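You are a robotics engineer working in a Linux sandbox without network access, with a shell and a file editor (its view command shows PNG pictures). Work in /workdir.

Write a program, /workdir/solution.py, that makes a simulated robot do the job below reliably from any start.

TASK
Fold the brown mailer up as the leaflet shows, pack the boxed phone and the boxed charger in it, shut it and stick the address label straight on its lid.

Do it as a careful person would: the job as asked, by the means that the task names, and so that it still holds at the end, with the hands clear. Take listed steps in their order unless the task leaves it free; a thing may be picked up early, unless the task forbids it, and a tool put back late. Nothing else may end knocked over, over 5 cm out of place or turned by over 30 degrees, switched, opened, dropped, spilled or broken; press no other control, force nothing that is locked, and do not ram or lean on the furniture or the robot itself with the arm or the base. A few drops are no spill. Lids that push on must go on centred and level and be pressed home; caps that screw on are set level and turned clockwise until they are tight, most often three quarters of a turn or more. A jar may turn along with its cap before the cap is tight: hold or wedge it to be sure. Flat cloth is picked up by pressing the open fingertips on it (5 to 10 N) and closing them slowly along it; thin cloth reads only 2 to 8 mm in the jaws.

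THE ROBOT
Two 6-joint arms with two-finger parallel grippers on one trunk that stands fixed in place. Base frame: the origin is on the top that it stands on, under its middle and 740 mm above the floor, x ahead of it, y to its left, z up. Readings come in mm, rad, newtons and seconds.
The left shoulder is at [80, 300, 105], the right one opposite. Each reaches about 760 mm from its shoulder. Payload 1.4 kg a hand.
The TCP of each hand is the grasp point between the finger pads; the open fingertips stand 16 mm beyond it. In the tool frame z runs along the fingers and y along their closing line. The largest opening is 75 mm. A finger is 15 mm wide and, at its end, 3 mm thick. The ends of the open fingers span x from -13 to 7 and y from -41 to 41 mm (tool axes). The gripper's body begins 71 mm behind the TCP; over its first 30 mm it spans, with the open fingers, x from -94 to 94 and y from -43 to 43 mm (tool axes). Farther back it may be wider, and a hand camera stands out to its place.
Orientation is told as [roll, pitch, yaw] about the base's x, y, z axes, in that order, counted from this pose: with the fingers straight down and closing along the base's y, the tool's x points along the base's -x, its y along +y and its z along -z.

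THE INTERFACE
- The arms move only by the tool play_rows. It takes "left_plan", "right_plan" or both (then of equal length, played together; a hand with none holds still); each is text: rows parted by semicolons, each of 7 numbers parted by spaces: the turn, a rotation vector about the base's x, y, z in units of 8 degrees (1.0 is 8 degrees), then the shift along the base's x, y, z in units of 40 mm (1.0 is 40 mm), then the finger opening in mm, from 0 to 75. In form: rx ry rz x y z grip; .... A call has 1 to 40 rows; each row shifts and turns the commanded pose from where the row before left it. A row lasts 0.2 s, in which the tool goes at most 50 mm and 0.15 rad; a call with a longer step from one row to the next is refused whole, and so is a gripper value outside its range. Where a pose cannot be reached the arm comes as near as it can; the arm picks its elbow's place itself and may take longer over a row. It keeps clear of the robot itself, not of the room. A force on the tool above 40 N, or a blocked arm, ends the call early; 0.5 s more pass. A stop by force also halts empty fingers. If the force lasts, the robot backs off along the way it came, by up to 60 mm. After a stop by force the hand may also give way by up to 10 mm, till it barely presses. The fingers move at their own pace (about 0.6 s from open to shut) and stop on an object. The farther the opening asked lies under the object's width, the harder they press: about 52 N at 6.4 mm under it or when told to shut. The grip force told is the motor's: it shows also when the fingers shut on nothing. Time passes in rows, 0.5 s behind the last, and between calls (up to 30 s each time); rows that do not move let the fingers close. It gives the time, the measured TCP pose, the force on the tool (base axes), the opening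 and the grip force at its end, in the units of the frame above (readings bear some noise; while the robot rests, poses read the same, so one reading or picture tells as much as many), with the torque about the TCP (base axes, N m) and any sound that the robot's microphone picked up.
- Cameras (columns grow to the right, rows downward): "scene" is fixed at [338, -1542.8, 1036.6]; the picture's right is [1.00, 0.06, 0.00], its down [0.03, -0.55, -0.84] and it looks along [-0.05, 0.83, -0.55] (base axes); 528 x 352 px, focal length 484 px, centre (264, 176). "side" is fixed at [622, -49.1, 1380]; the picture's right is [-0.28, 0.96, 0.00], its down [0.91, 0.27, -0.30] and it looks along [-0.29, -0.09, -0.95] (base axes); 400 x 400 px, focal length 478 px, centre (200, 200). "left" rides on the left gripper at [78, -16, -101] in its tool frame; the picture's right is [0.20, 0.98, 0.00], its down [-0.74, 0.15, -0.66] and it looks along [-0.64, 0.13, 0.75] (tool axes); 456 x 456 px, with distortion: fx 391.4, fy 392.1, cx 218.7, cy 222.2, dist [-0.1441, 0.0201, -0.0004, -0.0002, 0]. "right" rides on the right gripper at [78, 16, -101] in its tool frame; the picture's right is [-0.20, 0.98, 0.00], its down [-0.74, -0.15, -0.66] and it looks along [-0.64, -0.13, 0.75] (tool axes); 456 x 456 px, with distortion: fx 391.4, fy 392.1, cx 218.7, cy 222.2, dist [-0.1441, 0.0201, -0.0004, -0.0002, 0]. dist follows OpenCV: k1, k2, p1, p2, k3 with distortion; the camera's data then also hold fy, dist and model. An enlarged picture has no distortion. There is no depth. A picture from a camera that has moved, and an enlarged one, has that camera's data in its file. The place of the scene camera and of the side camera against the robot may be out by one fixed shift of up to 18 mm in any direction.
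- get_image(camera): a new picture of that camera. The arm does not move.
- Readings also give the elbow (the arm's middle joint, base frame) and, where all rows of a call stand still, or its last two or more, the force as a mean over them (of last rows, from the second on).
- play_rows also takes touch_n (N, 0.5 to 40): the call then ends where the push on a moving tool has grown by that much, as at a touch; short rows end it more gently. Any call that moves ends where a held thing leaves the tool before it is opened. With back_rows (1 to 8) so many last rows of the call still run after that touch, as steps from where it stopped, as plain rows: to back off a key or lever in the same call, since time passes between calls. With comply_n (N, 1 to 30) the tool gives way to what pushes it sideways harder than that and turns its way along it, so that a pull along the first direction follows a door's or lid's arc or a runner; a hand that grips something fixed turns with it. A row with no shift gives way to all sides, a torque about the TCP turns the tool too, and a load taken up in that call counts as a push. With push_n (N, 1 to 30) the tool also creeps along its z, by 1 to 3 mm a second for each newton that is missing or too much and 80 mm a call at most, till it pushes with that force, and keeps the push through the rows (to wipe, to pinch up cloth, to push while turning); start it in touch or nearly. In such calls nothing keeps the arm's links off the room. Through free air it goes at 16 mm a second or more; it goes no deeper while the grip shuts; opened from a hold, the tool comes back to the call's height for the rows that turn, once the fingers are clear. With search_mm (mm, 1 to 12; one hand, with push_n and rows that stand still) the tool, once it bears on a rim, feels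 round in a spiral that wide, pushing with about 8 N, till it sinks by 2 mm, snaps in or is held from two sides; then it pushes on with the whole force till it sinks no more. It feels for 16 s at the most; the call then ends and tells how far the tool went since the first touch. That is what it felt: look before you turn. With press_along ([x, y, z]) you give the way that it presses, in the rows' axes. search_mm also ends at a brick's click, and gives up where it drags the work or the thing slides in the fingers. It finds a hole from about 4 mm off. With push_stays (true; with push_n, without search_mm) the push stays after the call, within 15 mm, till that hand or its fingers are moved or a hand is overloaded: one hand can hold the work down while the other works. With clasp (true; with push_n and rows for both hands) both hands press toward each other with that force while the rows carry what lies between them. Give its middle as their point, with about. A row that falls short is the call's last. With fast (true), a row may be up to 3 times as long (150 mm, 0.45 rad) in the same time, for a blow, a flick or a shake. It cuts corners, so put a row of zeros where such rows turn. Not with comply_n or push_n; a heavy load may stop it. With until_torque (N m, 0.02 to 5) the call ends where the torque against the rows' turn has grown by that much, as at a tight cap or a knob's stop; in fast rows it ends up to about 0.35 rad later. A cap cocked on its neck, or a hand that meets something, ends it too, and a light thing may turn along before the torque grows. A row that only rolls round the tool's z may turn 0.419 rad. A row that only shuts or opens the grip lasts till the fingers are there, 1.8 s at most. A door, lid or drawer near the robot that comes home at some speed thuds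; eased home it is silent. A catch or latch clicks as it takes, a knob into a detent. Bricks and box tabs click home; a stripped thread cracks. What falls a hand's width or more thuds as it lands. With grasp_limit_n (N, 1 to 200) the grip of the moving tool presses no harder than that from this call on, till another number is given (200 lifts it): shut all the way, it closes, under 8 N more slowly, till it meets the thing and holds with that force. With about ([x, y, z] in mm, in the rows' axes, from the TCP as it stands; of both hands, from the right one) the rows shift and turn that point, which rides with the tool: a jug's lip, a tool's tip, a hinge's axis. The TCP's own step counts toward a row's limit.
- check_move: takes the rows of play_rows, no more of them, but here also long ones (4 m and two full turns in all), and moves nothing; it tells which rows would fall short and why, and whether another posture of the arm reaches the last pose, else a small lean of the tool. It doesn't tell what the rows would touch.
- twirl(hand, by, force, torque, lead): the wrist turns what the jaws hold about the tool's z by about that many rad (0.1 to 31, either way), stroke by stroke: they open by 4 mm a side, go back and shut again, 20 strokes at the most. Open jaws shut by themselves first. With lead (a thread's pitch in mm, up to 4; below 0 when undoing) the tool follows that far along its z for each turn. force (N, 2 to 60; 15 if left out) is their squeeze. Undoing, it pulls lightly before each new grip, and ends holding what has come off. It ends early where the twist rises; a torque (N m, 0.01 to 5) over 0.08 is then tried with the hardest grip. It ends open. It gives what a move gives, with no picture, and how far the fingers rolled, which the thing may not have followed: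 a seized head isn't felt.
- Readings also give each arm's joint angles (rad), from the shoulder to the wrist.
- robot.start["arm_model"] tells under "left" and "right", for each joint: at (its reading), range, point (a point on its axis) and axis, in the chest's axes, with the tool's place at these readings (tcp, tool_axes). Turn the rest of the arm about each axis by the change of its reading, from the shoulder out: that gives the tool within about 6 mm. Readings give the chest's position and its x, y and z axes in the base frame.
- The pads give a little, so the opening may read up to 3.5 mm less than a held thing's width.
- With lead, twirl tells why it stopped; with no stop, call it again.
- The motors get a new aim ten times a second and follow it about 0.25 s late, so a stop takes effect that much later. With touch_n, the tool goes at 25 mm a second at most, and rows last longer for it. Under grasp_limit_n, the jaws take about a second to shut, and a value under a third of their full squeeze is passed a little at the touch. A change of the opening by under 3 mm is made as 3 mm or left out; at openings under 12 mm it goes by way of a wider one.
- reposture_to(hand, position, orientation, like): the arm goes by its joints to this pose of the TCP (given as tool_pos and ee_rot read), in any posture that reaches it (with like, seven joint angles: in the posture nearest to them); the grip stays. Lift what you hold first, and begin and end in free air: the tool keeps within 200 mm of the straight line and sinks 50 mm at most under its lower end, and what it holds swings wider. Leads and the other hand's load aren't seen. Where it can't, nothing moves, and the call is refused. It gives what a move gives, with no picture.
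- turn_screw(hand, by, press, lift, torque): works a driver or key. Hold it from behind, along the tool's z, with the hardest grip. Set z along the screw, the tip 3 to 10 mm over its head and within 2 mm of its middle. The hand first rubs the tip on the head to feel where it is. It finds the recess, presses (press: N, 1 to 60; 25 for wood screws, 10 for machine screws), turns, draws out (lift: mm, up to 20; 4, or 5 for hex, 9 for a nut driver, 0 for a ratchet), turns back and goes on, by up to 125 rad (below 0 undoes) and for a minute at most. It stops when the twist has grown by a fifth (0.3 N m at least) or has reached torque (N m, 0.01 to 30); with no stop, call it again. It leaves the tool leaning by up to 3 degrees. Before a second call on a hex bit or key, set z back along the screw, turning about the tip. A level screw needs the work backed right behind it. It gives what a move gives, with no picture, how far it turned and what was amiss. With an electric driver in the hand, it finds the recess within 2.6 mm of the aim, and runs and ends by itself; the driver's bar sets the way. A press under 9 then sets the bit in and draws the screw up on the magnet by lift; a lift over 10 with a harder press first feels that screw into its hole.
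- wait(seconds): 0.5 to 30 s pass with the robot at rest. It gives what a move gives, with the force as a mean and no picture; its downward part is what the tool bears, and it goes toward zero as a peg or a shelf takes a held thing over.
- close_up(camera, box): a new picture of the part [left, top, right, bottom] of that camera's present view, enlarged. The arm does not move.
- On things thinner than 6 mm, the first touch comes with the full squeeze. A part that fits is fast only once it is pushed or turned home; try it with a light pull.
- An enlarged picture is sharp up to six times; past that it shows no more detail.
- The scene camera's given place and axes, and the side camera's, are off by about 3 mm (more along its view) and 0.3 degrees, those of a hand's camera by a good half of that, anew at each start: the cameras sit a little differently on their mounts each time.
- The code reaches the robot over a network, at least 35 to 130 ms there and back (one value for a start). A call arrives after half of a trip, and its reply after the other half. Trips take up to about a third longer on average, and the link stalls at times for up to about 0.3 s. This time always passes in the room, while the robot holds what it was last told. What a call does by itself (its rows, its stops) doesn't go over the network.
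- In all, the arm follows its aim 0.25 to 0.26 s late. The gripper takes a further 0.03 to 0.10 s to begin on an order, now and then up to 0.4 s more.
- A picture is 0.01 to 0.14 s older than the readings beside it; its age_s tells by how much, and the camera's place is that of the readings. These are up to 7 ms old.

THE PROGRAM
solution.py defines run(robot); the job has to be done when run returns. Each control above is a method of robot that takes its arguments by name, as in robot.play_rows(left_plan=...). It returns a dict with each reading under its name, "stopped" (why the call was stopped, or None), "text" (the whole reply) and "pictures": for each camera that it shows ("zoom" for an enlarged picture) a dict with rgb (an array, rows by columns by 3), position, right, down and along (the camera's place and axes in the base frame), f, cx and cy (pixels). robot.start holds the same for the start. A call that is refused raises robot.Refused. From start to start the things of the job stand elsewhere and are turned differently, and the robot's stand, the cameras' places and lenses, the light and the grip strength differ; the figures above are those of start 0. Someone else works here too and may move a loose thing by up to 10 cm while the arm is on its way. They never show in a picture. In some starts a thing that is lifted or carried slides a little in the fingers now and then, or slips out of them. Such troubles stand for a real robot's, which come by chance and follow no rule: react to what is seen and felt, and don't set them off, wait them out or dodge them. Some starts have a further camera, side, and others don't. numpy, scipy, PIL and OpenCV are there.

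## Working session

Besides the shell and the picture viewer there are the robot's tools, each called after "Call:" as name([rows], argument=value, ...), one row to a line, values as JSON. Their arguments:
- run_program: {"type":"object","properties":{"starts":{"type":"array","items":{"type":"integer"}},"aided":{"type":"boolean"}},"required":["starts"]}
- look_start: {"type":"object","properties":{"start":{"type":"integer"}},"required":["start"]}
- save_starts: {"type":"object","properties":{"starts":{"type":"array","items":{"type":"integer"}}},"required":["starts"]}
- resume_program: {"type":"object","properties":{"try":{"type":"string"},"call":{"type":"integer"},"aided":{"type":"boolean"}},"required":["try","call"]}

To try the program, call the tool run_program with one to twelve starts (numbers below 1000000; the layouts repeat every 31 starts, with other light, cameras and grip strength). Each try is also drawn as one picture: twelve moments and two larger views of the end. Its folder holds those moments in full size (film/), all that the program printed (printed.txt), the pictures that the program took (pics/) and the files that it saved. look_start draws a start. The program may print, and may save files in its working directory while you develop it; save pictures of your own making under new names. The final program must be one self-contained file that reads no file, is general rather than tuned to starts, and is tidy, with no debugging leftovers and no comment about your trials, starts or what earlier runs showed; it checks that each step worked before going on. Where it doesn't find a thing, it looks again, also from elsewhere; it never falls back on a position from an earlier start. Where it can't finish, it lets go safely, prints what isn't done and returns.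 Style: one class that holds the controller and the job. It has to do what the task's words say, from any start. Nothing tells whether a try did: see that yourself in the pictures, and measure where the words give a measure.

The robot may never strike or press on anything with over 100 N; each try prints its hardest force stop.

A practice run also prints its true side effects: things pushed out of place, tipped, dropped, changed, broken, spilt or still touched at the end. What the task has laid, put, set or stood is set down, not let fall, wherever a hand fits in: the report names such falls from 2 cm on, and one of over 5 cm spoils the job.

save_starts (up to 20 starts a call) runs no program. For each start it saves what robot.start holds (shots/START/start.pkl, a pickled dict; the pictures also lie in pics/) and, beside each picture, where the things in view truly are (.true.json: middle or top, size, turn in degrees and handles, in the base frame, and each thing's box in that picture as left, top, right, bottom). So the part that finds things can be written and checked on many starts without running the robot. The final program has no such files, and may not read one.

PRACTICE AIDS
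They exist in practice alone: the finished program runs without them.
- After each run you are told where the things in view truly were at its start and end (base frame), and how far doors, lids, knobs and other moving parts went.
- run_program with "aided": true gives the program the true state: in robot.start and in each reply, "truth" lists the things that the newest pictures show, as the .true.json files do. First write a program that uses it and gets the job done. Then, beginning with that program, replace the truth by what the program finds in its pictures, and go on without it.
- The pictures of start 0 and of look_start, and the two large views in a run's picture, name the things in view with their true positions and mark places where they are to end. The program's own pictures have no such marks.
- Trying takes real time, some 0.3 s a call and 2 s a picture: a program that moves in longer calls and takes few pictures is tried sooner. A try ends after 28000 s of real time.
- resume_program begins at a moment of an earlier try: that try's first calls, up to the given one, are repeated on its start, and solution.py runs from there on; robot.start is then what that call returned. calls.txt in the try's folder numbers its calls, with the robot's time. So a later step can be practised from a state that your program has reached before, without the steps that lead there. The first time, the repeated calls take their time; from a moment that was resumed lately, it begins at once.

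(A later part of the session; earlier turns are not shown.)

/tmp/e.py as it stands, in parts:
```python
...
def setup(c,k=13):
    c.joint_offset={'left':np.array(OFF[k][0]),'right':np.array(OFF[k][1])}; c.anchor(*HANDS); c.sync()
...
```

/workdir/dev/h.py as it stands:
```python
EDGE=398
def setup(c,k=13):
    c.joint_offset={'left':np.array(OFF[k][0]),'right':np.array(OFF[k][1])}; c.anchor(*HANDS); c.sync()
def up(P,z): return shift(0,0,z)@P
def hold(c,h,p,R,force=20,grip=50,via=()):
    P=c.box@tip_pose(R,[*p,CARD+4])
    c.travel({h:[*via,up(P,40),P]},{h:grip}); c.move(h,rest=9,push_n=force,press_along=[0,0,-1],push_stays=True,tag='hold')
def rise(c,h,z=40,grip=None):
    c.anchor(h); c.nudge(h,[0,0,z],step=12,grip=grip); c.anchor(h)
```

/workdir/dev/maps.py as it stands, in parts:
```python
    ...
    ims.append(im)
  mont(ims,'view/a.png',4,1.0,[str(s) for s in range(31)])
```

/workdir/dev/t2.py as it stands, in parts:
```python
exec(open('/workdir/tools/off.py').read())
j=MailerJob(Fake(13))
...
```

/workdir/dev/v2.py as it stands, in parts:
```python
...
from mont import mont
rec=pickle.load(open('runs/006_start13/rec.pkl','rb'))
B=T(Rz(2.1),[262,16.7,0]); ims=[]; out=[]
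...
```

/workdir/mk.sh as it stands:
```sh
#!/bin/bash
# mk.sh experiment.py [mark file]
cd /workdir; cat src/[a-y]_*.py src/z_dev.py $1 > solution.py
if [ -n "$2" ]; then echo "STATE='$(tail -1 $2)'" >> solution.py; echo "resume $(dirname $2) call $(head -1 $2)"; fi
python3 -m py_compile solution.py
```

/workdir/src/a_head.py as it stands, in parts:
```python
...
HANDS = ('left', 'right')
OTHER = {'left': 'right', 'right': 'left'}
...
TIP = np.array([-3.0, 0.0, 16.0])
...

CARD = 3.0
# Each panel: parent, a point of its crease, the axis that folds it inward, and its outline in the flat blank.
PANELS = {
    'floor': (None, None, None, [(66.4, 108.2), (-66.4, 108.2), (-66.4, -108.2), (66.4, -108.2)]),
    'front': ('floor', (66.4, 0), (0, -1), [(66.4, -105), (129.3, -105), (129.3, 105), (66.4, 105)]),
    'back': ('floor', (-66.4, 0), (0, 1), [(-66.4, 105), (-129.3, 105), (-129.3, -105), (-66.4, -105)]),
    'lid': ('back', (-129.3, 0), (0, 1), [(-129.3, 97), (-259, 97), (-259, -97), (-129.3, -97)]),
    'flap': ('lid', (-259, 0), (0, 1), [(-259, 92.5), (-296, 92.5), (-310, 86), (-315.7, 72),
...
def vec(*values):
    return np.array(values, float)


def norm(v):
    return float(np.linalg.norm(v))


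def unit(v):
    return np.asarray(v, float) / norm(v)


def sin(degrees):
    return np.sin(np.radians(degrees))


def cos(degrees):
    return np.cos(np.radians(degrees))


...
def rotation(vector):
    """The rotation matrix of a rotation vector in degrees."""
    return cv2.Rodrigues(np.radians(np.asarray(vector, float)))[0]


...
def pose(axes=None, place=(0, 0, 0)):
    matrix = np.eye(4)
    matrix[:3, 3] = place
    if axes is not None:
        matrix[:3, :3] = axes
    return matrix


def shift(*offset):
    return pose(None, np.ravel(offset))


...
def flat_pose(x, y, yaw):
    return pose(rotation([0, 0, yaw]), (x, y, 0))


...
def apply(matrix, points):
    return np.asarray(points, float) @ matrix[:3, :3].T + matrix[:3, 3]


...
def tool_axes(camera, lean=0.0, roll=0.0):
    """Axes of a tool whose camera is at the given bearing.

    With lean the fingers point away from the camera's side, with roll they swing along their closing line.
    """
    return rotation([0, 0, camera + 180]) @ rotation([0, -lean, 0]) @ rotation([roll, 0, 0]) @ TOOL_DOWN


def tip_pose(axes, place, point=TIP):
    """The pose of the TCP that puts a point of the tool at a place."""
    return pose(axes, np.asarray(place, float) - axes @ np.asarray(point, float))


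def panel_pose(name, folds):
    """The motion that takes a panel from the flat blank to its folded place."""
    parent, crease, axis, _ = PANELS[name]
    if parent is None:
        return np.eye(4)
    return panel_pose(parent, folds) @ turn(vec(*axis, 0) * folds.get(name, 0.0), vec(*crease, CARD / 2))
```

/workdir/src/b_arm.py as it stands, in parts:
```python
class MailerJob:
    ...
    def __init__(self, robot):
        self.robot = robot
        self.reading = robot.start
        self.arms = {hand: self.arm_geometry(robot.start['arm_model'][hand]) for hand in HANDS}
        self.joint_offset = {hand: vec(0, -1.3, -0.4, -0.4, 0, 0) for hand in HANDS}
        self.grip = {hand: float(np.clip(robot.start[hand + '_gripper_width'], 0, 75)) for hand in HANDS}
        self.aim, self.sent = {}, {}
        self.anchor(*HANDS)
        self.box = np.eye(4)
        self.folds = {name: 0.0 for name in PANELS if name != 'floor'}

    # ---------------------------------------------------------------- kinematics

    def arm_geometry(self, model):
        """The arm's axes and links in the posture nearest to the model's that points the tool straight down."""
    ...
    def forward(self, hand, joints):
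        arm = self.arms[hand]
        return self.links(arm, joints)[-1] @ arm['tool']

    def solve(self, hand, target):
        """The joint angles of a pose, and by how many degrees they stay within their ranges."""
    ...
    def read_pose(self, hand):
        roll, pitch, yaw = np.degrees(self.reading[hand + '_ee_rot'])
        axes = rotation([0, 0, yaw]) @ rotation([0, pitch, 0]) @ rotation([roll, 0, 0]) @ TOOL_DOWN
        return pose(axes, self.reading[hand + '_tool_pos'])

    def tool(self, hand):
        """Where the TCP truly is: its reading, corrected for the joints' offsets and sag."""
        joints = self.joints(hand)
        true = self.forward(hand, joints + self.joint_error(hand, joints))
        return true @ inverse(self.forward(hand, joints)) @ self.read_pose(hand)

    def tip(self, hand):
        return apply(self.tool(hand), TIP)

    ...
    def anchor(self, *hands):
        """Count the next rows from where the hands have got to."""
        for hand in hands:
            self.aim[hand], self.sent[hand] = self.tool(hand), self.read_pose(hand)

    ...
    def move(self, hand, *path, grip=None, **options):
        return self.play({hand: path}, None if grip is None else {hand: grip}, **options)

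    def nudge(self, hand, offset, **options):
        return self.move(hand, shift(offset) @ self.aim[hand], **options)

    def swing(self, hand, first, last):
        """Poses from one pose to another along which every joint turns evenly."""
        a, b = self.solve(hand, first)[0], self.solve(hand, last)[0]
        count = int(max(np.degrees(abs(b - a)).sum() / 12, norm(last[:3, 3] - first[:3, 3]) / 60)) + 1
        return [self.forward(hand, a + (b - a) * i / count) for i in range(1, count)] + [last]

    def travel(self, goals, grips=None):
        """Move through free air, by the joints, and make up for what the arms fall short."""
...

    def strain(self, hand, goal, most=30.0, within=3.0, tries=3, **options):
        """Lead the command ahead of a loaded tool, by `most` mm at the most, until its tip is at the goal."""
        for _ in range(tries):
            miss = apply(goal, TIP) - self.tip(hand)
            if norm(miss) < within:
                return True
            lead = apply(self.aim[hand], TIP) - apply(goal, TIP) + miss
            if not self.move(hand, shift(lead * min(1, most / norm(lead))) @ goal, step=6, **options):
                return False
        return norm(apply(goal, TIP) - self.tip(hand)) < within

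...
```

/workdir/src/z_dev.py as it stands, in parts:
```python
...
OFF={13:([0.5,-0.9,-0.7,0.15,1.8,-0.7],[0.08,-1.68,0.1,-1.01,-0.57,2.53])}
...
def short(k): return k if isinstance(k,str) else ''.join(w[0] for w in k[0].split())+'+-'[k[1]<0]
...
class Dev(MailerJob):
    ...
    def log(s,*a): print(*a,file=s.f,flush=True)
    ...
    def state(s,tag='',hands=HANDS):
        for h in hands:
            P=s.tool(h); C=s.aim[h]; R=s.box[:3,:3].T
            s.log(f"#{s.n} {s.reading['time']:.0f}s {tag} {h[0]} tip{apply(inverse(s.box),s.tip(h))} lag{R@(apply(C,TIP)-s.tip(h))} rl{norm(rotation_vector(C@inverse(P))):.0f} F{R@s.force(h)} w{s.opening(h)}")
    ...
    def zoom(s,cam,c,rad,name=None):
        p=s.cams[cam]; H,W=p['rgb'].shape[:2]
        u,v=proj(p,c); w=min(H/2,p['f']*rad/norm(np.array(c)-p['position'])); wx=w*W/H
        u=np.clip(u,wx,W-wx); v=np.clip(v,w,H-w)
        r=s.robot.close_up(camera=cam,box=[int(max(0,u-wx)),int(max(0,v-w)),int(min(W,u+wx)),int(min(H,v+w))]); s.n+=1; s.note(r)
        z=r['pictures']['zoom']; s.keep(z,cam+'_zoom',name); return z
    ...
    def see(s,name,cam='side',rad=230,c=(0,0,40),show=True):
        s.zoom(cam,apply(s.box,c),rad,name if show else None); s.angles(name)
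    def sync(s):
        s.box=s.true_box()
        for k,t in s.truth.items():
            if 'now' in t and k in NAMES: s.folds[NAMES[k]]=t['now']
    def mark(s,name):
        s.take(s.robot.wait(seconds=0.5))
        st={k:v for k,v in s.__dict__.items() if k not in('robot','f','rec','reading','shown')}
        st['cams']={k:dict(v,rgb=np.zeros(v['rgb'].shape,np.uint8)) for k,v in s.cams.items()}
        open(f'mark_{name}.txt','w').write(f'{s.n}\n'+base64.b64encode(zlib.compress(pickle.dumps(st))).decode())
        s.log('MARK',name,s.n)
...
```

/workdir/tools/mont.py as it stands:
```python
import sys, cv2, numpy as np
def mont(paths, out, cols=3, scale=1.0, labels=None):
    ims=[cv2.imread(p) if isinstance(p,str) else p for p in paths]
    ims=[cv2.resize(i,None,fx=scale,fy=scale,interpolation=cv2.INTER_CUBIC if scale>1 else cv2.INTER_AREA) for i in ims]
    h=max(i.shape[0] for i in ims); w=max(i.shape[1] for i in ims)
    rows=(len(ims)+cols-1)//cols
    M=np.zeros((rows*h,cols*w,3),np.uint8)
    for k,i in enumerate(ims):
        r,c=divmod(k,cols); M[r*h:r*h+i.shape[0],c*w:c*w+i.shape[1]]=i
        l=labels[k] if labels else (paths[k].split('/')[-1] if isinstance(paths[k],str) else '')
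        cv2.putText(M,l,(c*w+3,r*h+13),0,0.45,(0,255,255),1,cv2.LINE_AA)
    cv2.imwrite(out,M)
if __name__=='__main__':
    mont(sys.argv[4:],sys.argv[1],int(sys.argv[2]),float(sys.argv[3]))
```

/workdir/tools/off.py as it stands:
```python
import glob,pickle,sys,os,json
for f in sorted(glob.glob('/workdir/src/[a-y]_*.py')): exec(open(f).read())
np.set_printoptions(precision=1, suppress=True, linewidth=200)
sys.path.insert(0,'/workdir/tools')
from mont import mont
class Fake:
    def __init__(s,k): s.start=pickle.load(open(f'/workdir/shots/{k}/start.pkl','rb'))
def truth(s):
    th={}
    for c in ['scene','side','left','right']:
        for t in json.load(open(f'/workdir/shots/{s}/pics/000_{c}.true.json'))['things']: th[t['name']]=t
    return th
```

```bash
cd /workdir; cat > dev/x2.py <<'EOF'
def exp(c):
    setup(c); cam=np.array(c.cams['side']['position']); c.log(cam)
    p=vec(560,-120,330)
    for spin,g in((0,75),(0,0),(90,0),(-90,75)):
        z=unit(vec(1,0.3,0)); v=unit(p-cam); z=unit(z-v*(z@v)); R=np.array([v,np.cross(z,v),z]).T@rotation([0,0,spin])
        c.travel({'right':[pose(R,p)]},{'right':g}); c.move('right',rest=3)
        c.zoom('side',p-z*70,140,f'h{spin}_{g}'); c.rec[-1]['tool']=c.tool('right')
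    c.box=np.eye(4)
    # arm to arm clearance
    c.travel({'right':[tip_pose(tool_axes(180,10),[380,-250,100])],'left':[tip_pose(tool_axes(180,10),[380,60,100])]},{'left':0,'right':0})
    for name,Rl,Rr in(('par',tool_axes(180,10),tool_axes(180,10)),('camsout',tool_axes(90,15),tool_axes(-90,15)),('camsout35',tool_axes(90,35),tool_axes(-90,35)),('roll30',tool_axes(180,10,-30),tool_axes(180,10,30))):
        c.travel({'right':[tip_pose(Rr,[380,-200,60])],'left':[tip_pose(Rl,[380,40,60])]})
        r=c.robot.check_move(right_plan=';'.join(['0 0 0 0 0.15 0 0']*40)); c.log(name,r['text'][:400])
EOF
cat dev/h.py dev/x2.py > /tmp/e.py; ./mk.sh /tmp/e.py
```

```text
(no output)
```

Call:
run_program(starts=[13])

```text
start 13: the program ran to its end; ended at 0 s after 0 calls; force stops 0; side effects: none; picture: runs/016_start13/film.png
truly, at the start (base frame, mm): brown mailer middle [262.0, 17.0, 2.0], turned 92.0 degrees; boxed phone middle [286.0, -343.0, 9.0], turned -174.0 degrees; brown mailer inside top [258.0, 16.0, 3.0], turned 92.0 degrees; boxed charger middle [173.0, -410.0, 10.0], turned 87.0 degrees; address label middle [367.0, 341.0, 75.0], turned 83.0 degrees; label feeder middle [330.0, 346.0, 38.0], turned 83.0 degrees; brown mailer right front ear middle [354.0, 155.0, 2.0], turned to -0.0 degrees (shut 90.0, open 0.0); brown mailer right inner wall middle [254.0, 226.0, 2.0], turned to 0.0 degrees (shut 90.0, open 0.0); brown mailer left inner wall middle [270.0, -193.0, 2.0], turned to 0.0 degrees (shut 90.0, open 0.0); brown mailer right wall top middle [255.0, 191.0, 2.0], turned to 0.0 degrees (shut 90.0, open 0.0); brown mailer left front ear middle [364.0, -115.0, 2.0], turned to -0.0 degrees (shut 90.0, open 0.0); brown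 mailer left wall top middle [268.0, -158.0, 2.0], turned to 0.0 degrees (shut 90.0, open 0.0); brown mailer right outer wall middle [257.0, 156.0, 2.0], turned to 0.0 degrees (shut 90.0, open 0.0); brown mailer left outer wall middle [267.0, -123.0, 2.0], turned to 0.0 degrees (shut 90.0, open 0.0); brown mailer front wall middle [360.0, 20.0, 2.0], turned to 0.0 degrees (shut 90.0, open 0.0); brown mailer right back ear middle [160.0, 148.0, 2.0], turned to 0.0 degrees (shut 90.0, open 0.0)
truly, at the end (base frame, mm): brown mailer middle [262.0, 17.0, 2.0], turned 92.0 degrees; boxed phone middle [286.0, -343.0, 9.0], turned -174.0 degrees; brown mailer inside top [258.0, 16.0, 3.0], turned 92.0 degrees; boxed charger middle [173.0, -410.0, 10.0], turned 87.0 degrees; address label middle [367.0, 341.0, 75.0], turned 83.0 degrees; label feeder middle [330.0, 346.0, 38.0], turned 83.0 degrees; brown mailer right front ear middle [354.0, 155.0, 2.0], turned to -0.0 degrees (shut 90.0, open 0.0); brown mailer right inner wall middle [254.0, 226.0, 2.0], turned to 0.0 degrees (shut 90.0, open 0.0); brown mailer left inner wall middle [270.0, -193.0, 2.0], turned to 0.0 degrees (shut 90.0, open 0.0); brown mailer right wall top middle [255.0, 191.0, 2.0], turned to 0.0 degrees (shut 90.0, open 0.0); brown mailer left front ear middle [364.0, -115.0, 2.0], turned to -0.0 degrees (shut 90.0, open 0.0); brown mailer left wall top middle [268.0, -158.0, 2.0], turned to 0.0 degrees (shut 90.0, open 0.0); brown mailer right outer wall middle [257.0, 156.0, 2.0], turned to 0.0 degrees (shut 90.0, open 0.0); brown mailer left outer wall middle [267.0, -123.0, 2.0], turned to 0.0 degrees (shut 90.0, open 0.0); brown mailer front wall middle [360.0, 20.0, 2.0], turned to 0.0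 degrees (shut 90.0, open 0.0); brown mailer right back ear middle [160.0, 148.0, 2.0], turned to 0.0 degrees (shut 90.0, open 0.0)
truly, parts that move: brown mailer right front ear turns from 90 (shut) to 0 (open) degrees: -0 at the start, -0 to -0 on the way, -0 at the end; brown mailer right inner wall turns from 90 (shut) to 0 (open) degrees: 0 at the start, 0 to 0 on the way, 0 at the end; brown mailer left inner wall turns from 90 (shut) to 0 (open) degrees: 0 at the start, 0 to 0 on the way, 0 at the end; brown mailer right wall top turns from 90 (shut) to 0 (open) degrees: 0 at the start, 0 to 0 on the way, 0 at the end; brown mailer left front ear turns from 90 (shut) to 0 (open) degrees: -0 at the start, -0 to -0 on the way, -0 at the end; brown mailer left wall top turns from 90 (shut) to 0 (open) degrees: 0 at the start, 0 to 0 on the way, 0 at the end; brown mailer right outer wall turns from 90 (shut) to 0 (open) degrees: 0 at the start, 0 to 0 on the way, 0 at the end; brown mailer left outer wall turns from 90 (shut) to 0 (open) degrees: 0 at the start, 0 to 0 on the way, 0 at the end
```

```bash
cd /workdir; cut -c1-500 runs/*/log.txt | tail -8; cat > dev/t3.py <<'EOF'
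exec(open('/workdir/tools/off.py').read())
d=sorted(glob.glob('runs/*'))[-1]; ims=[]
for e in pickle.load(open(d+'/rec.pkl','rb')):
    p=e['pic']; P=e['tool']; S=3.0
    face=np.argmax(abs(P[:3,:2].T@p['along'])); k=1-face
    zs=np.arange(-220,40,1/S); us=np.arange(-115,115,1/S)
    G=np.zeros((len(us),len(zs),3)); G[...,k]=us[:,None]; G[...,2]=zs[None]
    Y=(apply(P,G)-p['position'])@np.array([p['right'],p['down'],p['along']]).T
    im=cv2.remap(p['rgb'],(p['f']*Y[...,0]/Y[...,2]+p['cx']-.5).astype('f4'),(p['f']*Y[...,1]/Y[...,2]+p['cy']-.5).astype('f4'),cv2.INTER_CUBIC)[:,:,::-1]
    im=(255*(im/255.)**0.6).astype('u1').copy()
    for z in range(-220,40,20): cv2.line(im,(int((z+220)*S),0),(int((z+220)*S),999),(0,200,255) if z else (0,0,255),1); cv2.putText(im,str(z),(int((z+220)*S)+2,680),0,0.4,(0,0,255))
    for u in range(-100,101,20): cv2.line(im,(0,int((u+115)*S)),(999,int((u+115)*S)),(0,200,255) if u else (0,0,255),1); cv2.putText(im,'xy'[k]+str(u),(2,int((u+115)*S)-2),0,0.4,(0,0,255))
    ims.append(im)
mont(ims,'view/a.png',2,1.0)
EOF
python3 dev/t3.py
```

```text
  File "solution.py", line 400, in sync
    s.box=s.true_box()
          ~~~~~~~~~~^^
  File "solution.py", line 389, in true_box
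    m=s.truth['brown mailer']; y=yaw_of(s.box)
      ~~~~~~~^^^^^^^^^^^^^^^^
KeyError: 'brown mailer'
Traceback (most recent call last):
  File "/workdir/dev/t3.py", line 14, in <module>
    mont(ims,'view/a.png',2,1.0)
    ~~~~^^^^^^^^^^^^^^^^^^^^^^^^
  File "/workdir/tools/mont.py", line 5, in mont
    h=max(i.shape[0] for i in ims); w=max(i.shape[1] for i in ims)
ValueError: max() iterable argument is empty
```

View /workdir/view/a.png

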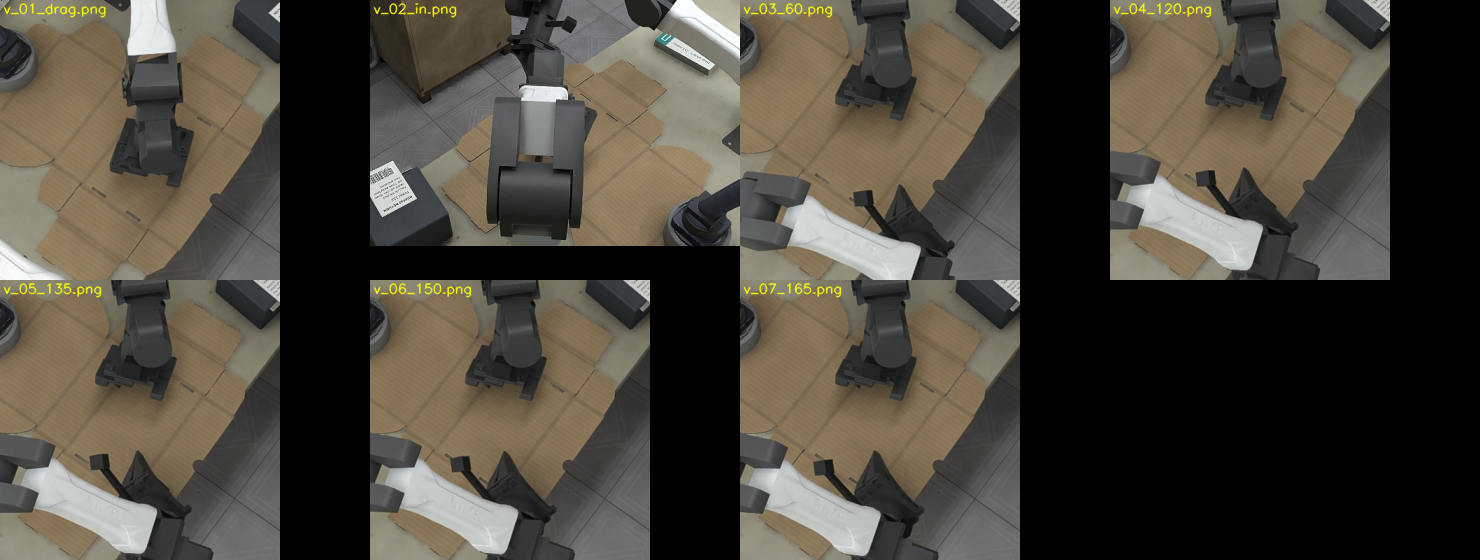

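Call:
run_program(starts=[13], aided=true)

```text
start 13: the program ran to its end; ended at 44 s after 27 calls; force stops 0; side effects: none; picture: runs/017_start13/film.png
truly, at the start (base frame, mm): brown mailer middle [262.0, 17.0, 2.0], turned 92.0 degrees; boxed phone middle [286.0, -343.0, 9.0], turned -174.0 degrees; brown mailer inside top [258.0, 16.0, 3.0], turned 92.0 degrees; boxed charger middle [173.0, -410.0, 10.0], turned 87.0 degrees; address label middle [367.0, 341.0, 75.0], turned 83.0 degrees; label feeder middle [330.0, 346.0, 38.0], turned 83.0 degrees; brown mailer right front ear middle [354.0, 155.0, 2.0], turned to -0.0 degrees (shut 90.0, open 0.0); brown mailer right inner wall middle [254.0, 226.0, 2.0], turned to 0.0 degrees (shut 90.0, open 0.0); brown mailer left inner wall middle [270.0, -193.0, 2.0], turned to 0.0 degrees (shut 90.0, open 0.0); brown mailer right wall top middle [255.0, 191.0, 2.0], turned to 0.0 degrees (shut 90.0, open 0.0); brown mailer left front ear middle [364.0, -115.0, 2.0], turned to -0.0 degrees (shut 90.0, open 0.0); brown mailer left wall top middle [268.0, -158.0, 2.0], turned to 0.0 degrees (shut 90.0, open 0.0); brown mailer right outer wall middle [257.0, 156.0, 2.0], turned to 0.0 degrees (shut 90.0, open 0.0); brown mailer left outer wall middle [267.0, -123.0, 2.0], turned to 0.0 degrees (shut 90.0, open 0.0); brown mailer front wall middle [360.0, 20.0, 2.0], turned to 0.0 degrees (shut 90.0, open 0.0); brown mailer right back ear middle [160.0, 148.0, 2.0], turned to 0.0 degrees (shut 90.0, open 0.0)
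truly, at the end (base frame, mm): brown mailer middle [262.0, 17.0, 2.0], turned 92.0 degrees; boxed phone middle [286.0, -343.0, 9.0], turned -174.0 degrees; brown mailer inside top [258.0, 16.0, 3.0], turned 92.0 degrees; boxed charger middle [173.0, -410.0, 10.0], turned 87.0 degrees; address label middle [367.0, 341.0, 75.0], turned 83.0 degrees; brown mailer front wall middle [360.0, 20.0, 2.0], turned to 0.0 degrees (shut 90.0, open 0.0); brown mailer left front ear middle [364.0, -115.0, 2.0], turned to -0.0 degrees (shut 90.0, open 0.0); brown mailer left inner wall middle [270.0, -193.0, 2.0], turned to 0.0 degrees (shut 90.0, open 0.0); brown mailer right front ear middle [354.0, 155.0, 2.0], turned to -0.0 degrees (shut 90.0, open 0.0); brown mailer left wall top middle [268.0, -158.0, 2.0], turned to 0.0 degrees (shut 90.0, open 0.0); brown mailer left outer wall middle [267.0, -123.0, 2.0], turned to 0.0 degrees (shut 90.0, open 0.0); brown mailer right outer wall middle [257.0, 156.0, 2.0], turned to 0.0 degrees (shut 90.0, open 0.0); brown mailer right wall top middle [255.0, 191.0, 2.0], turned to 0.0 degrees (shut 90.0, open 0.0); brown mailer back wall middle [164.0, 13.0, 2.0], turned to -0.0 degrees (shut 90.0, open 0.0); brown mailer right inner wall middle [254.0, 226.0, 2.0], turned to 0.0 degrees (shut 90.0, open 0.0); brown mailer left back ear middle [170.0, -122.0, 2.0], turned to 0.0 degrees (shut 90.0, open 0.0)
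truly, parts that move: brown mailer right front ear turns from 90 (shut) to 0 (open) degrees: -0 at the start, -0 to -0 on the way, -0 at the end; brown mailer right inner wall turns from 90 (shut) to 0 (open) degrees: 0 at the start, 0 to 0 on the way, 0 at the end; brown mailer left inner wall turns from 90 (shut) to 0 (open) degrees: 0 at the start, 0 to 0 on the way, 0 at the end; brown mailer right wall top turns from 90 (shut) to 0 (open) degrees: 0 at the start, 0 to 0 on the way, 0 at the end; brown mailer left front ear turns from 90 (shut) to 0 (open) degrees: -0 at the start, -0 to -0 on the way, -0 at the end; brown mailer left wall top turns from 90 (shut) to 0 (open) degrees: 0 at the start, 0 to 0 on the way, 0 at the end; brown mailer right outer wall turns from 90 (shut) to 0 (open) degrees: 0 at the start, 0 to 0 on the way, 0 at the end; brown mailer left outer wall turns from 90 (shut) to 0 (open) degrees: 0 at the start, 0 to 0 on the way, 0 at the end
```

```bash
cd /workdir; cut -c1-500 $(ls -d runs/* | tail -1)/log.txt; python3 dev/t3.py
```

```text
[ 610.6 -357.4 1404.1]
par right hand would fall short: row 17, 18, 19, 20, 21, 22, 23, 24, 25, 26, 27, 28, 29, 30, 31, 32, 33, 34, 35, 36, 37, 38, 39, 40 (row 17: the arm would meet the other arm; short by 5.0 mm and 0.0 rad; no clear posture reaches the last pose from here)
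camsout right hand would fall short: row 19, 20, 21, 22, 23, 24, 25, 26, 27, 28, 29, 30, 31, 32, 33, 34, 35, 36, 37, 38, 39, 40 (row 19: the arm would meet the other arm; short by 7.0 mm and 0.0 rad; no clear posture reaches the last pose from here)
camsout35 every row is in reach
roll30 every row is in reach
```

View /workdir/view/a.png

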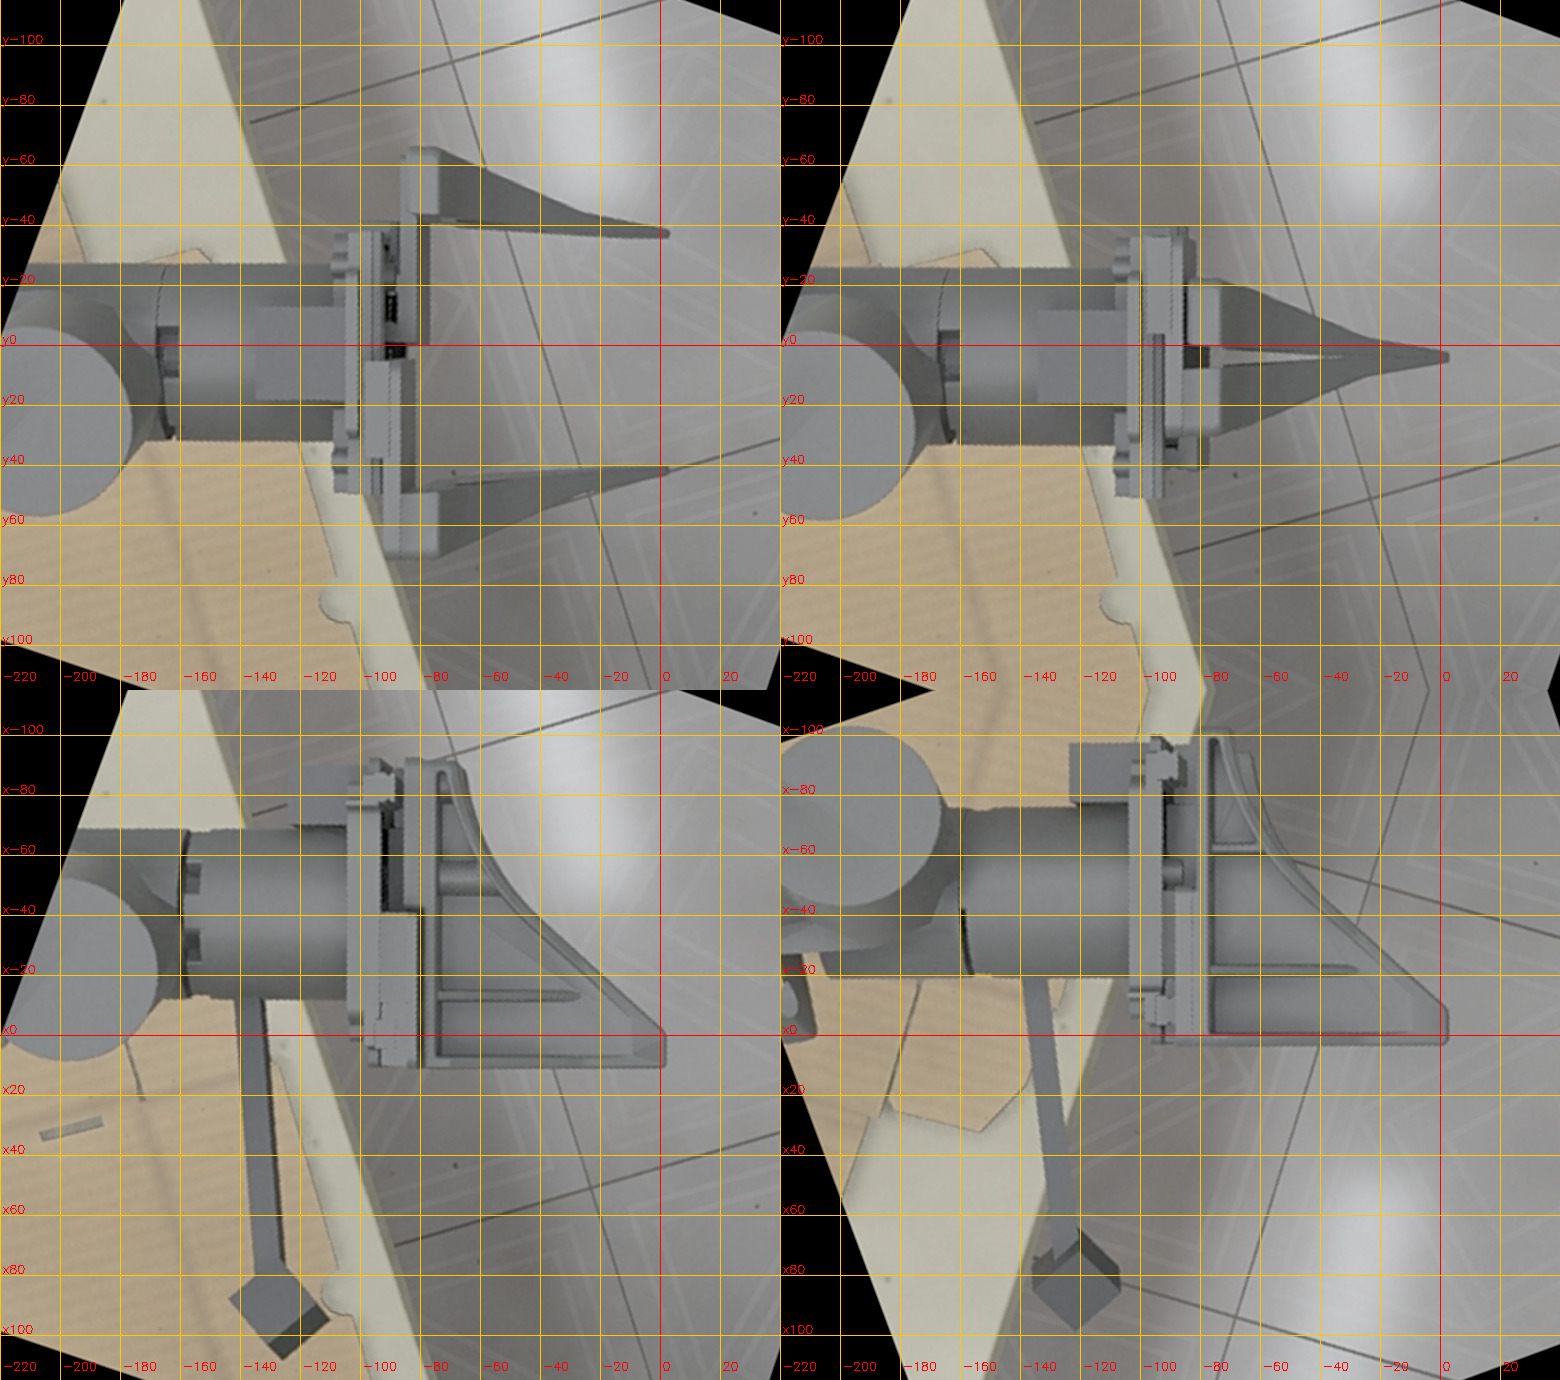

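```bash
cd /workdir; python3 - <<'EOF'
s=open('src/a_head.py').read()
s=s.replace('''CARD = 3.0
''','''# The hand as balls (x, y, z, radius) in the tool's frame: one shut finger, from its tip back, and the rest.
FINGER = np.array([(1, 2, 12, 4), (-2, 3, -2, 7), (0, 6, -18, 8), (-24, 5, -18, 6), (-2, 10, -36, 10),
                   (-24, 10, -36, 10), (-44, 8, -36, 8), (-6, 14, -58, 13), (-32, 14, -58, 13), (-58, 14, -60, 13),
                   (-84, 14, -64, 12)], float)
PALM = np.array([(x, y, -83, 13) for x in (-5, -44, -83) for y in (-31, 0, 31)]
                + [(-44, 0, z, 30) for z in (-115, -145, -175)] + [(-82, 0, -110, 16), (15, 0, -120, 8),
                                                                   (45, 0, -118, 10)], float)
HAND_CAMERA = (83.0, 16.0, -112.0, 18.0)

CARD = 3.0
''')
s+='''
def block(frame, low, high):
    """An obstacle: the pose of a cuboid's middle, and its half sizes."""
    low, high = np.asarray(low, float), np.asarray(high, float)
    return frame @ shift((low + high) / 2), (high - low) / 2


def gaps(balls, blocks):
    """The distance from each ball to the nearest block, below zero within it."""
    frames, halves = blocks
    local = np.einsum('bji,bkj->bki', frames[:, :3, :3], balls[None, :, :3] - frames[:, None, :3, 3])
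    beyond = abs(local) - halves[:, None]
    distance = np.sqrt((np.maximum(beyond, 0) ** 2).sum(2)) + np.minimum(beyond.max(2), 0)
    return distance.min(0) - balls[:, 3]


def descend(cost, scales, steps=(1.0, 0.5, 0.25, 0.12), start=None):
    """A pattern search for the cheapest point; entries of scale zero stay as they are."""
    point = np.zeros(len(scales)) if start is None else np.array(start, float)
    best = cost(point)
    for step in steps:
        moves = [sign * step * row for row in np.diag(scales) if row.any() for sign in (1, -1)]
        improved = best > 1e-9
        while improved:
            improved = False
            for move in moves:
                value = cost(point + move)
                if value < best - 1e-6:
                    point, best, improved = point + move, value, True
    return point, best

'''
open('src/a_head.py','w').write(s)
s=open('src/b_arm.py').read()
a=s.index('    def swing(self'); b=s.index('    def strain(self')
s=s[:a]+s[b:]
s=s.replace("lead * min(1, most / norm(lead))","lead * most / max(most, norm(lead))")
s=s.replace("""if name != 'floor'}
""","""if name != 'floor'}
        self.edge = None
        self.things = {}
        self.random = np.random.default_rng(0)
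""")
open('src/b_arm.py','w').write(s)
EOF
cat > src/c_plan.py <<'EOF'
    # ---------------------------------------------------------------- keeping clear

    def balls(self, hand, target, joints, opening):
        """The hand and its arm as balls; the first four are the ends of the fingers."""
        finger = FINGER + [0, opening / 2, 0, 0]
        fingers = np.stack([finger, finger * [1, -1, 1, 1]], 1).reshape(-1, 4)
        balls = np.vstack([fingers, PALM, vec(*HAND_CAMERA) * [1, 1 if hand == 'right' else -1, 1, 1]])
        balls[:, :3] = apply(target, balls[:, :3])
        arm = self.arms[hand]
        lift, bend, pitch = np.exp(-1j * np.cumsum((joints - arm['at'])[1:4]))
        shoulder, elbow, knuckle, wrist = arm['plane']
        upper, fore = (elbow - shoulder) * lift, (knuckle - elbow) * bend
        spots = np.r_[shoulder + upper * np.linspace(0.4, 1, 4), shoulder + upper + fore * np.linspace(0.2, 1, 5),
                      shoulder + upper + fore + (wrist - knuckle + vec(0, 62)) * pitch]
        heading = joints[0] * arm['axis'][0, 2]
        links = np.c_[arm['point'][0, :2] + np.outer(spots.real, [np.cos(heading), np.sin(heading)]), spots.imag,
                      np.full(len(spots), 40.0)]
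        return np.vstack([balls, links])

    def balls_now(self, hand):
        return self.balls(hand, self.tool(hand), self.joints(hand), self.opening(hand))

    def surroundings(self, box=None, folds=None, skip=()):
        """The table, the robot's pole, the things on the table and the mailer's panels, as blocks."""
        box, folds = self.box if box is None else box, {**self.folds, **(folds or {})}
        world = np.eye(4)
        blocks = [block(world, (-500, -1500, -60), (self.edge, 1500, 0)), block(world, (-50, -50, 0), (50, 50, 900)),
                  block(world, (-500, -1500, 0), (-60, 1500, 500)), block(world, (-500, 620, 0), (1500, 900, 900))]
        blocks += [block(frame, size * [-0.5, -0.5, 0], size * [0.5, 0.5, 1])
                   for name, (frame, size) in self.things.items() if name not in skip]
        for name, (*_, outline) in PANELS.items():
            if name not in skip:
                low, high = np.min(outline, 0), np.max(outline, 0)
                high[0] -= 25 * (name[0] == 'wing')
                blocks.append(block(box @ panel_pose(name, folds), (*low, 0), (*high, CARD)))
        return np.array([frame for frame, _ in blocks]), np.array([half for _, half in blocks])

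    def trouble(self, hand, target, blocks, opening=0.0, other=None, margin=6.0, tips=False):
        """Zero where the arm reaches a pose with room to spare, and the greater the less it does."""
        joints, room = self.solve(hand, target)
        balls = self.balls(hand, target, joints, opening)
        gap = gaps(balls[0 if tips else 4:], blocks)
        cost = max(0.0, 4 - room) ** 2 + (np.maximum(0, margin - gap) ** 2).sum() / 4
        if other is not None:
            apart = np.linalg.norm(balls[:, None, :3] - other[:, :3], axis=2) - balls[:, 3:] - other[:, 3]
            cost += max(0.0, 30 - apart[22:, 22:].min(), 8 - apart.min()) ** 2 / 8
        return cost

    def reach(self, hand, place, axes, give, blocks, point=TIP, also=(), **limits):
        """The pose that puts a point of the tool at a place, turned from the wished axes no more than it must be.

        `give` holds the turns about the tool's axes that count as little; `also` are shifts to be reached as well.
        Returns the pose, its trouble, and how far it departs from the wish.
        """
        give = np.asarray(give, float)

        def posed(change):
            return tip_pose(axes @ rotation(change), place, point)

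        def trouble(change):
            target = posed(change)
            return sum(self.trouble(hand, shift(offset) @ target, blocks, **limits) for offset in [(0, 0, 0), *also])

        def departure(change):
            return ((change / np.maximum(give, 1e-6)) ** 2).sum()

        change, _ = descend(lambda change: trouble(change) + departure(change), np.minimum(give, 20))
        return posed(change), trouble(change), departure(change)

    def route(self, hand, first, last, blocks, other, opening):
        """Poses through free air from one pose to another, along which every joint turns evenly."""
        weight = vec(3, 3, 3, 2, 1.5, 1)

        def steps(a, b, size):
            count = int(np.degrees(norm((b - a) * weight)) / size) + 1
            return [a + (b - a) * (i + 1) / count for i in range(count)]

        def trouble(joints, margin):
            return self.trouble(hand, self.forward(hand, joints), blocks, opening, other, margin, tips=True)

        a, b = self.solve(hand, first)[0], self.solve(hand, last)[0]
        allowed = max(trouble(a, 10), trouble(b, 10)) + 1

        def excess(stops):
            return sum(max(0.0, trouble(q, 10) - allowed) for u, v in zip(stops, stops[1:]) for q in steps(u, v, 12))

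        ways = [[a, b]]
        for height in (50, 110, 180):
            raised = [self.raised(hand, end, height) for end in (first, last)]
            ways += [[a, raised[0], b], [a, raised[1], b], [a, *raised, b]]
        ways += [[a, *raised + self.random.normal(0, 0.35, (2, 6)), b] for _ in range(40)]
        scored = []
        for way in ways:
            scored.append((excess(way), len(scored)))
            if scored[-1][0] == 0:
                break
        way = ways[min(scored)[1]]
        return [self.forward(hand, q) for u, v in zip(way, way[1:]) for q in steps(u, v, 18)][:-1] + [last]

    def raised(self, hand, target, height):
        """The joint angles of a pose lifted by a height, with the wrist kept within its range."""
        limits = self.arms[hand]['range']
        return np.clip(self.solve(hand, shift(0, 0, height) @ target)[0], limits[:, 0] + 0.1, limits[:, 1] - 0.1)

    def travel(self, hand, goal, grip=None, skip=()):
        """Move a hand through free air and make up for what the arm falls short."""
        self.anchor(hand)
        opening = self.grip[hand] if grip is None else grip
        path = self.route(hand, self.aim[hand], goal, self.surroundings(skip=skip), self.balls_now(OTHER[hand]), opening)
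        done = self.move(hand, *path, grip=grip, step=45)
        self.anchor(hand)
        if done and norm(self.tip(hand) - apply(goal, TIP)) > 2.5:
            done = self.move(hand, goal)
        self.aim[hand] = goal if done and norm(self.tip(hand) - apply(goal, TIP)) < 1 else self.aim[hand]
        return done

EOF
sed -i '/self.aim\[hand\] = goal if done/d' src/c_plan.py
cat > dev/h.py <<'EOF'
def setup(c,k=13,edge=398):
    if k in OFF: c.joint_offset={'left':np.array(OFF[k][0]),'right':np.array(OFF[k][1])}
    c.anchor(*HANDS); c.sync(); c.edge=edge
    for n,m in(('feeder','label feeder'),('phone','boxed phone'),('charger','boxed charger')):
        if m in c.truth: t=c.truth[m]; c.things[n]=(flat_pose(*t['centre'][:2],t['yaw']),np.array(t['size']))
def up(P,z): return shift(0,0,z)@P
def plan(c,h,stops,opening=0,point=TIP,tag='',skip=(),other=True,**kw):
    "stops: (place in box frame, axes in box frame, give, folds)"
    out=[]; info=[]
    for p,R,give,folds in stops:
        P,t,d=c.reach(h,apply(c.box,p),c.box[:3,:3]@R,give,c.surroundings(folds=folds,skip=skip),point,opening=opening,other=c.balls_now(OTHER[h]) if other else None,**kw)
        out.append(P); info.append(f'{t:.0f}/{d:.1f}')
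    c.log('  plan',tag,h[0],' '.join(info)); return out
def hold(c,h,p,R,force=20,grip=50,give=(10,15,30),other=False):
    P,=plan(c,h,[([*p,CARD+4],R,give,{})],grip,tag='hold',also=[(0,0,25)],other=other)
    c.travel(h,up(P,25),grip); c.move(h,P); c.move(h,rest=9,push_n=force,press_along=[0,0,-1],push_stays=True,tag='hold')
def rise(c,h,z=30,grip=None):
    c.anchor(h); c.nudge(h,[0,0,z],step=12,grip=grip); c.anchor(h)
def away(c,h):
    s=1 if h=='left' else -1
    c.travel(h,tip_pose(tool_axes(180,20),[330,s*330,170]))
EOF
cat > dev/x1.py <<'EOF'
def exp(c):
    setup(c)
    R=tool_axes(110,15); P=c.box@tip_pose(R,[-20,0,7])
    c.travel('left',up(P,25),60); c.move('left',P)
    c.move('left',rest=5,push_n=5); c.nudge('left',[68,0,0],step=4,rest=2,push_n=5,tag='drag'); rise(c,'left',25)
    c.see('drag',show=False); c.sync()
    hold(c,'left',(-30,45),tool_axes(110,30),25,60)
    Y=-45; g=(10,10,10)
    arc=lambda a,r:vec(66.4+r*cos(a),Y,r*sin(a))
    H=tool_axes(180,-35,45)
    W=plan(c,'right',[([160,Y,30],H,g,{}),([150,Y,-15],H,g,{}),([116,Y,-15],H,g,{})]+[(arc(a,48)+[-14*sin(a),0,0],tool_axes(180,-35+a*0.3,45-a*0.1),g,{}) for a in (0,20,40,60,80,100,120)]+[(arc(a,45)+3*vec(sin(a),0,-cos(a)),tool_axes(180,5,30),g,{}) for a in(135,150,165,175)],point=(6,0,16),skip=['front',('front ear',1),('front ear',-1)])
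    c.travel('right',W[0],0); c.move('right',*W[1:3],step=8,tag='in'); c.see('in')
    c.move('right',*W[3:7],step=6,tag='60'); c.see('60')
    c.move('right',*W[7:10],step=6,tag='120'); c.see('120')
    for a,P in zip((135,150,165,175),W[10:]):
        c.strain('right',P); c.state(str(a),['right']); c.see(str(a))
    rise(c,'right',30); c.nudge('right',[70,0,40],step=10); c.see('off')
    rise(c,'left',40); c.see('off',show=False); c.sync(); c.mark('front')
EOF
cat > mk.sh <<'EOF'
#!/bin/bash
# mk.sh experiment.py [mark file]
cd /workdir; cat src/[a-y]_*.py src/z_dev.py dev/h.py $1 > solution.py
if [ -n "$2" ]; then echo "STATE='$(tail -1 $2)'" >> solution.py; echo "resume $(dirname $2) call $(head -1 $2)"; fi
python3 -m py_compile solution.py
EOF
cat > tools/dry.py <<'EOF'
# dry run of solution.py on a perfect, contact-free robot: python3 tools/dry.py START
import sys,os,pickle,json,numpy as np
k=int(sys.argv[1]); G={}; os.makedirs('/tmp/dry',exist_ok=True); os.chdir('/tmp/dry'); exec(open('/workdir/solution.py').read(),G)
from scipy.spatial.transform import Rotation as Rot
class Robot:
    class Refused(Exception): pass
    def __init__(s):
        s.start=pickle.load(open(f'/workdir/shots/{k}/start.pkl','rb')); th={}
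        for c in ['scene','side','left','right']:
            for t in json.load(open(f'/workdir/shots/{k}/pics/000_{c}.true.json'))['things']: th[t['name']]=t
        s.j=G['MailerJob'](s); s.P={h:s.j.read_pose(h) for h in G['HANDS']}; s.r=dict(s.start,text='')
        if 'STATE' in G:
            st=pickle.loads(G['zlib'].decompress(G['base64'].b64decode(G['STATE']))); s.P=dict(st['sent']); s.upd(); s.start=dict(s.r)
        else: s.start['truth']=list(th.values())
    def upd(s):
        for h,P in s.P.items():
            q=s.j.solve(h,P)[0]; s.r[h+'_joint angles']=np.insert(q,2,0); s.r[h+'_tool_pos']=P[:3,3].copy(); s.r[h+'_ee_rot']=Rot.from_matrix(P[:3,:3]@G['TOOL_DOWN']).as_euler('xyz')
    def play_rows(s,left_plan=None,right_plan=None,**kw):
        s.r=dict(s.r)
        for h,p in(('left',left_plan),('right',right_plan)):
            for row in (p.split(';') if p else []):
                v=np.array(row.split(),float); assert np.linalg.norm(v[:3])*8<8.6 and np.linalg.norm(v[3:6])<1.25,row
                s.P[h]=G['pose'](G['rotation'](v[:3]*8)@s.P[h][:3,:3],s.P[h][:3,3]+v[3:6]*40); s.r[h+'_gripper_width']=v[6]
        s.r['time']+=0.5+0.2*len((left_plan or right_plan).split(';')); s.upd(); return s.r
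    def wait(s,seconds): return s.r
    def close_up(s,camera,box): return dict(s.r,pictures={'zoom':dict(rgb=np.zeros((9,9,3),np.uint8))})
    def get_image(s,camera): return dict(s.r,pictures={camera:dict(rgb=np.zeros((9,9,3),np.uint8))})
G['run'](Robot())
print(''.join(l for l in open('log.txt') if not l.startswith(('#','  T#','MARK'))))
EOF
./mk.sh dev/x1.py; time python3 tools/dry.py 13
```

```text
  plan hold l 0/0.0
  plan  r 0/0.6 0/0.0 2/7.5 0/0.1 0/0.0 0/0.0 0/0.0 0/0.0 0/0.0 0/0.0 0/0.0 0/0.0 0/0.0 0/0.0

real	0m0.709s
user	0m0.764s
sys	0m0.068s
```

Call:
run_program(starts=[13], aided=true)

```text
start 13: the program ran to its end; ended at 47 s after 39 calls; force stops 0; side effects: none; picture: runs/018_start13/film.png
truly, at the start (base frame, mm): brown mailer middle [262.0, 17.0, 2.0], turned 92.0 degrees; boxed phone middle [286.0, -343.0, 9.0], turned -174.0 degrees; brown mailer inside top [258.0, 16.0, 3.0], turned 92.0 degrees; boxed charger middle [173.0, -410.0, 10.0], turned 87.0 degrees; address label middle [367.0, 341.0, 75.0], turned 83.0 degrees; label feeder middle [330.0, 346.0, 38.0], turned 83.0 degrees; brown mailer right front ear middle [354.0, 155.0, 2.0], turned to -0.0 degrees (shut 90.0, open 0.0); brown mailer right inner wall middle [254.0, 226.0, 2.0], turned to 0.0 degrees (shut 90.0, open 0.0); brown mailer left inner wall middle [270.0, -193.0, 2.0], turned to 0.0 degrees (shut 90.0, open 0.0); brown mailer right wall top middle [255.0, 191.0, 2.0], turned to 0.0 degrees (shut 90.0, open 0.0); brown mailer left front ear middle [364.0, -115.0, 2.0], turned to -0.0 degrees (shut 90.0, open 0.0); brown mailer left wall top middle [268.0, -158.0, 2.0], turned to 0.0 degrees (shut 90.0, open 0.0); brown mailer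 right outer wall middle [257.0, 156.0, 2.0], turned to 0.0 degrees (shut 90.0, open 0.0); brown mailer left outer wall middle [267.0, -123.0, 2.0], turned to 0.0 degrees (shut 90.0, open 0.0); brown mailer front wall middle [360.0, 20.0, 2.0], turned to 0.0 degrees (shut 90.0, open 0.0); brown mailer right back ear middle [160.0, 148.0, 2.0], turned to 0.0 degrees (shut 90.0, open 0.0)
truly, at the end (base frame, mm): brown mailer middle [296.0, 11.0, 2.0], turned 91.0 degrees; boxed phone middle [286.0, -343.0, 9.0], turned -174.0 degrees; brown mailer inside top [292.0, 11.0, 3.0], turned 91.0 degrees; boxed charger middle [173.0, -410.0, 10.0], turned 87.0 degrees; address label middle [367.0, 341.0, 75.0], turned 83.0 degrees; brown mailer front wall middle [366.0, 12.0, 33.0], turned to 83.5 degrees (shut 90.0, open 0.0); brown mailer left front ear middle [370.0, -123.0, 31.0], turned to -4.1 degrees (shut 90.0, open 0.0); brown mailer back wall middle [198.0, 10.0, 2.0], turned to 0.0 degrees (shut 90.0, open 0.0); brown mailer right outer wall middle [294.0, 151.0, 2.0], turned to 0.0 degrees (shut 90.0, open 0.0); brown mailer right back ear middle [197.0, 144.0, 2.0], turned to 0.0 degrees (shut 90.0, open 0.0); brown mailer left outer wall middle [298.0, -129.0, 2.0], turned to 0.1 degrees (shut 90.0, open 0.0); brown mailer right front ear middle [366.0, 147.0, 31.0], turned to -4.1 degrees (shut 90.0, open 0.0); brown mailer right wall top middle [293.0, 186.0, 2.0], turned to -0.0 degrees (shut 90.0, open 0.0); brown mailer left wall top middle [299.0, -164.0, 2.0], turned to 0.0 degrees (shut 90.0, open 0.0); brown mailer right inner wall middle [293.0, 220.0, 2.0], turned to -0.0 degrees (shut 90.0, open 0.0); brown mailer lid middle [101.0, 8.0, 2.0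], turned to -0.0 degrees (shut 90.0, open 0.0)
truly, parts that move: brown mailer right front ear turns from 90 (shut) to 0 (open) degrees: -0 at the start, -16.2 to -0 on the way, -4.1 at the end; brown mailer right inner wall turns from 90 (shut) to 0 (open) degrees: 0 at the start, 0 to 0 on the way, -0 at the end; brown mailer left inner wall turns from 90 (shut) to 0 (open) degrees: 0 at the start, 0 to 0 on the way, 0 at the end; brown mailer right wall top turns from 90 (shut) to 0 (open) degrees: 0 at the start, 0 to 0 on the way, -0 at the end; brown mailer left front ear turns from 90 (shut) to 0 (open) degrees: -0 at the start, -16.2 to -0 on the way, -4.1 at the end; brown mailer left wall top turns from 90 (shut) to 0 (open) degrees: 0 at the start, 0 to 0 on the way, 0 at the end; brown mailer right outer wall turns from 90 (shut) to 0 (open) degrees: 0 at the start, 0 to 0 on the way, 0 at the end; brown mailer left outer wall turns from 90 (shut) to 0 (open) degrees: 0 at the start, 0 to 0.1 on the way, 0.1 at the end
```

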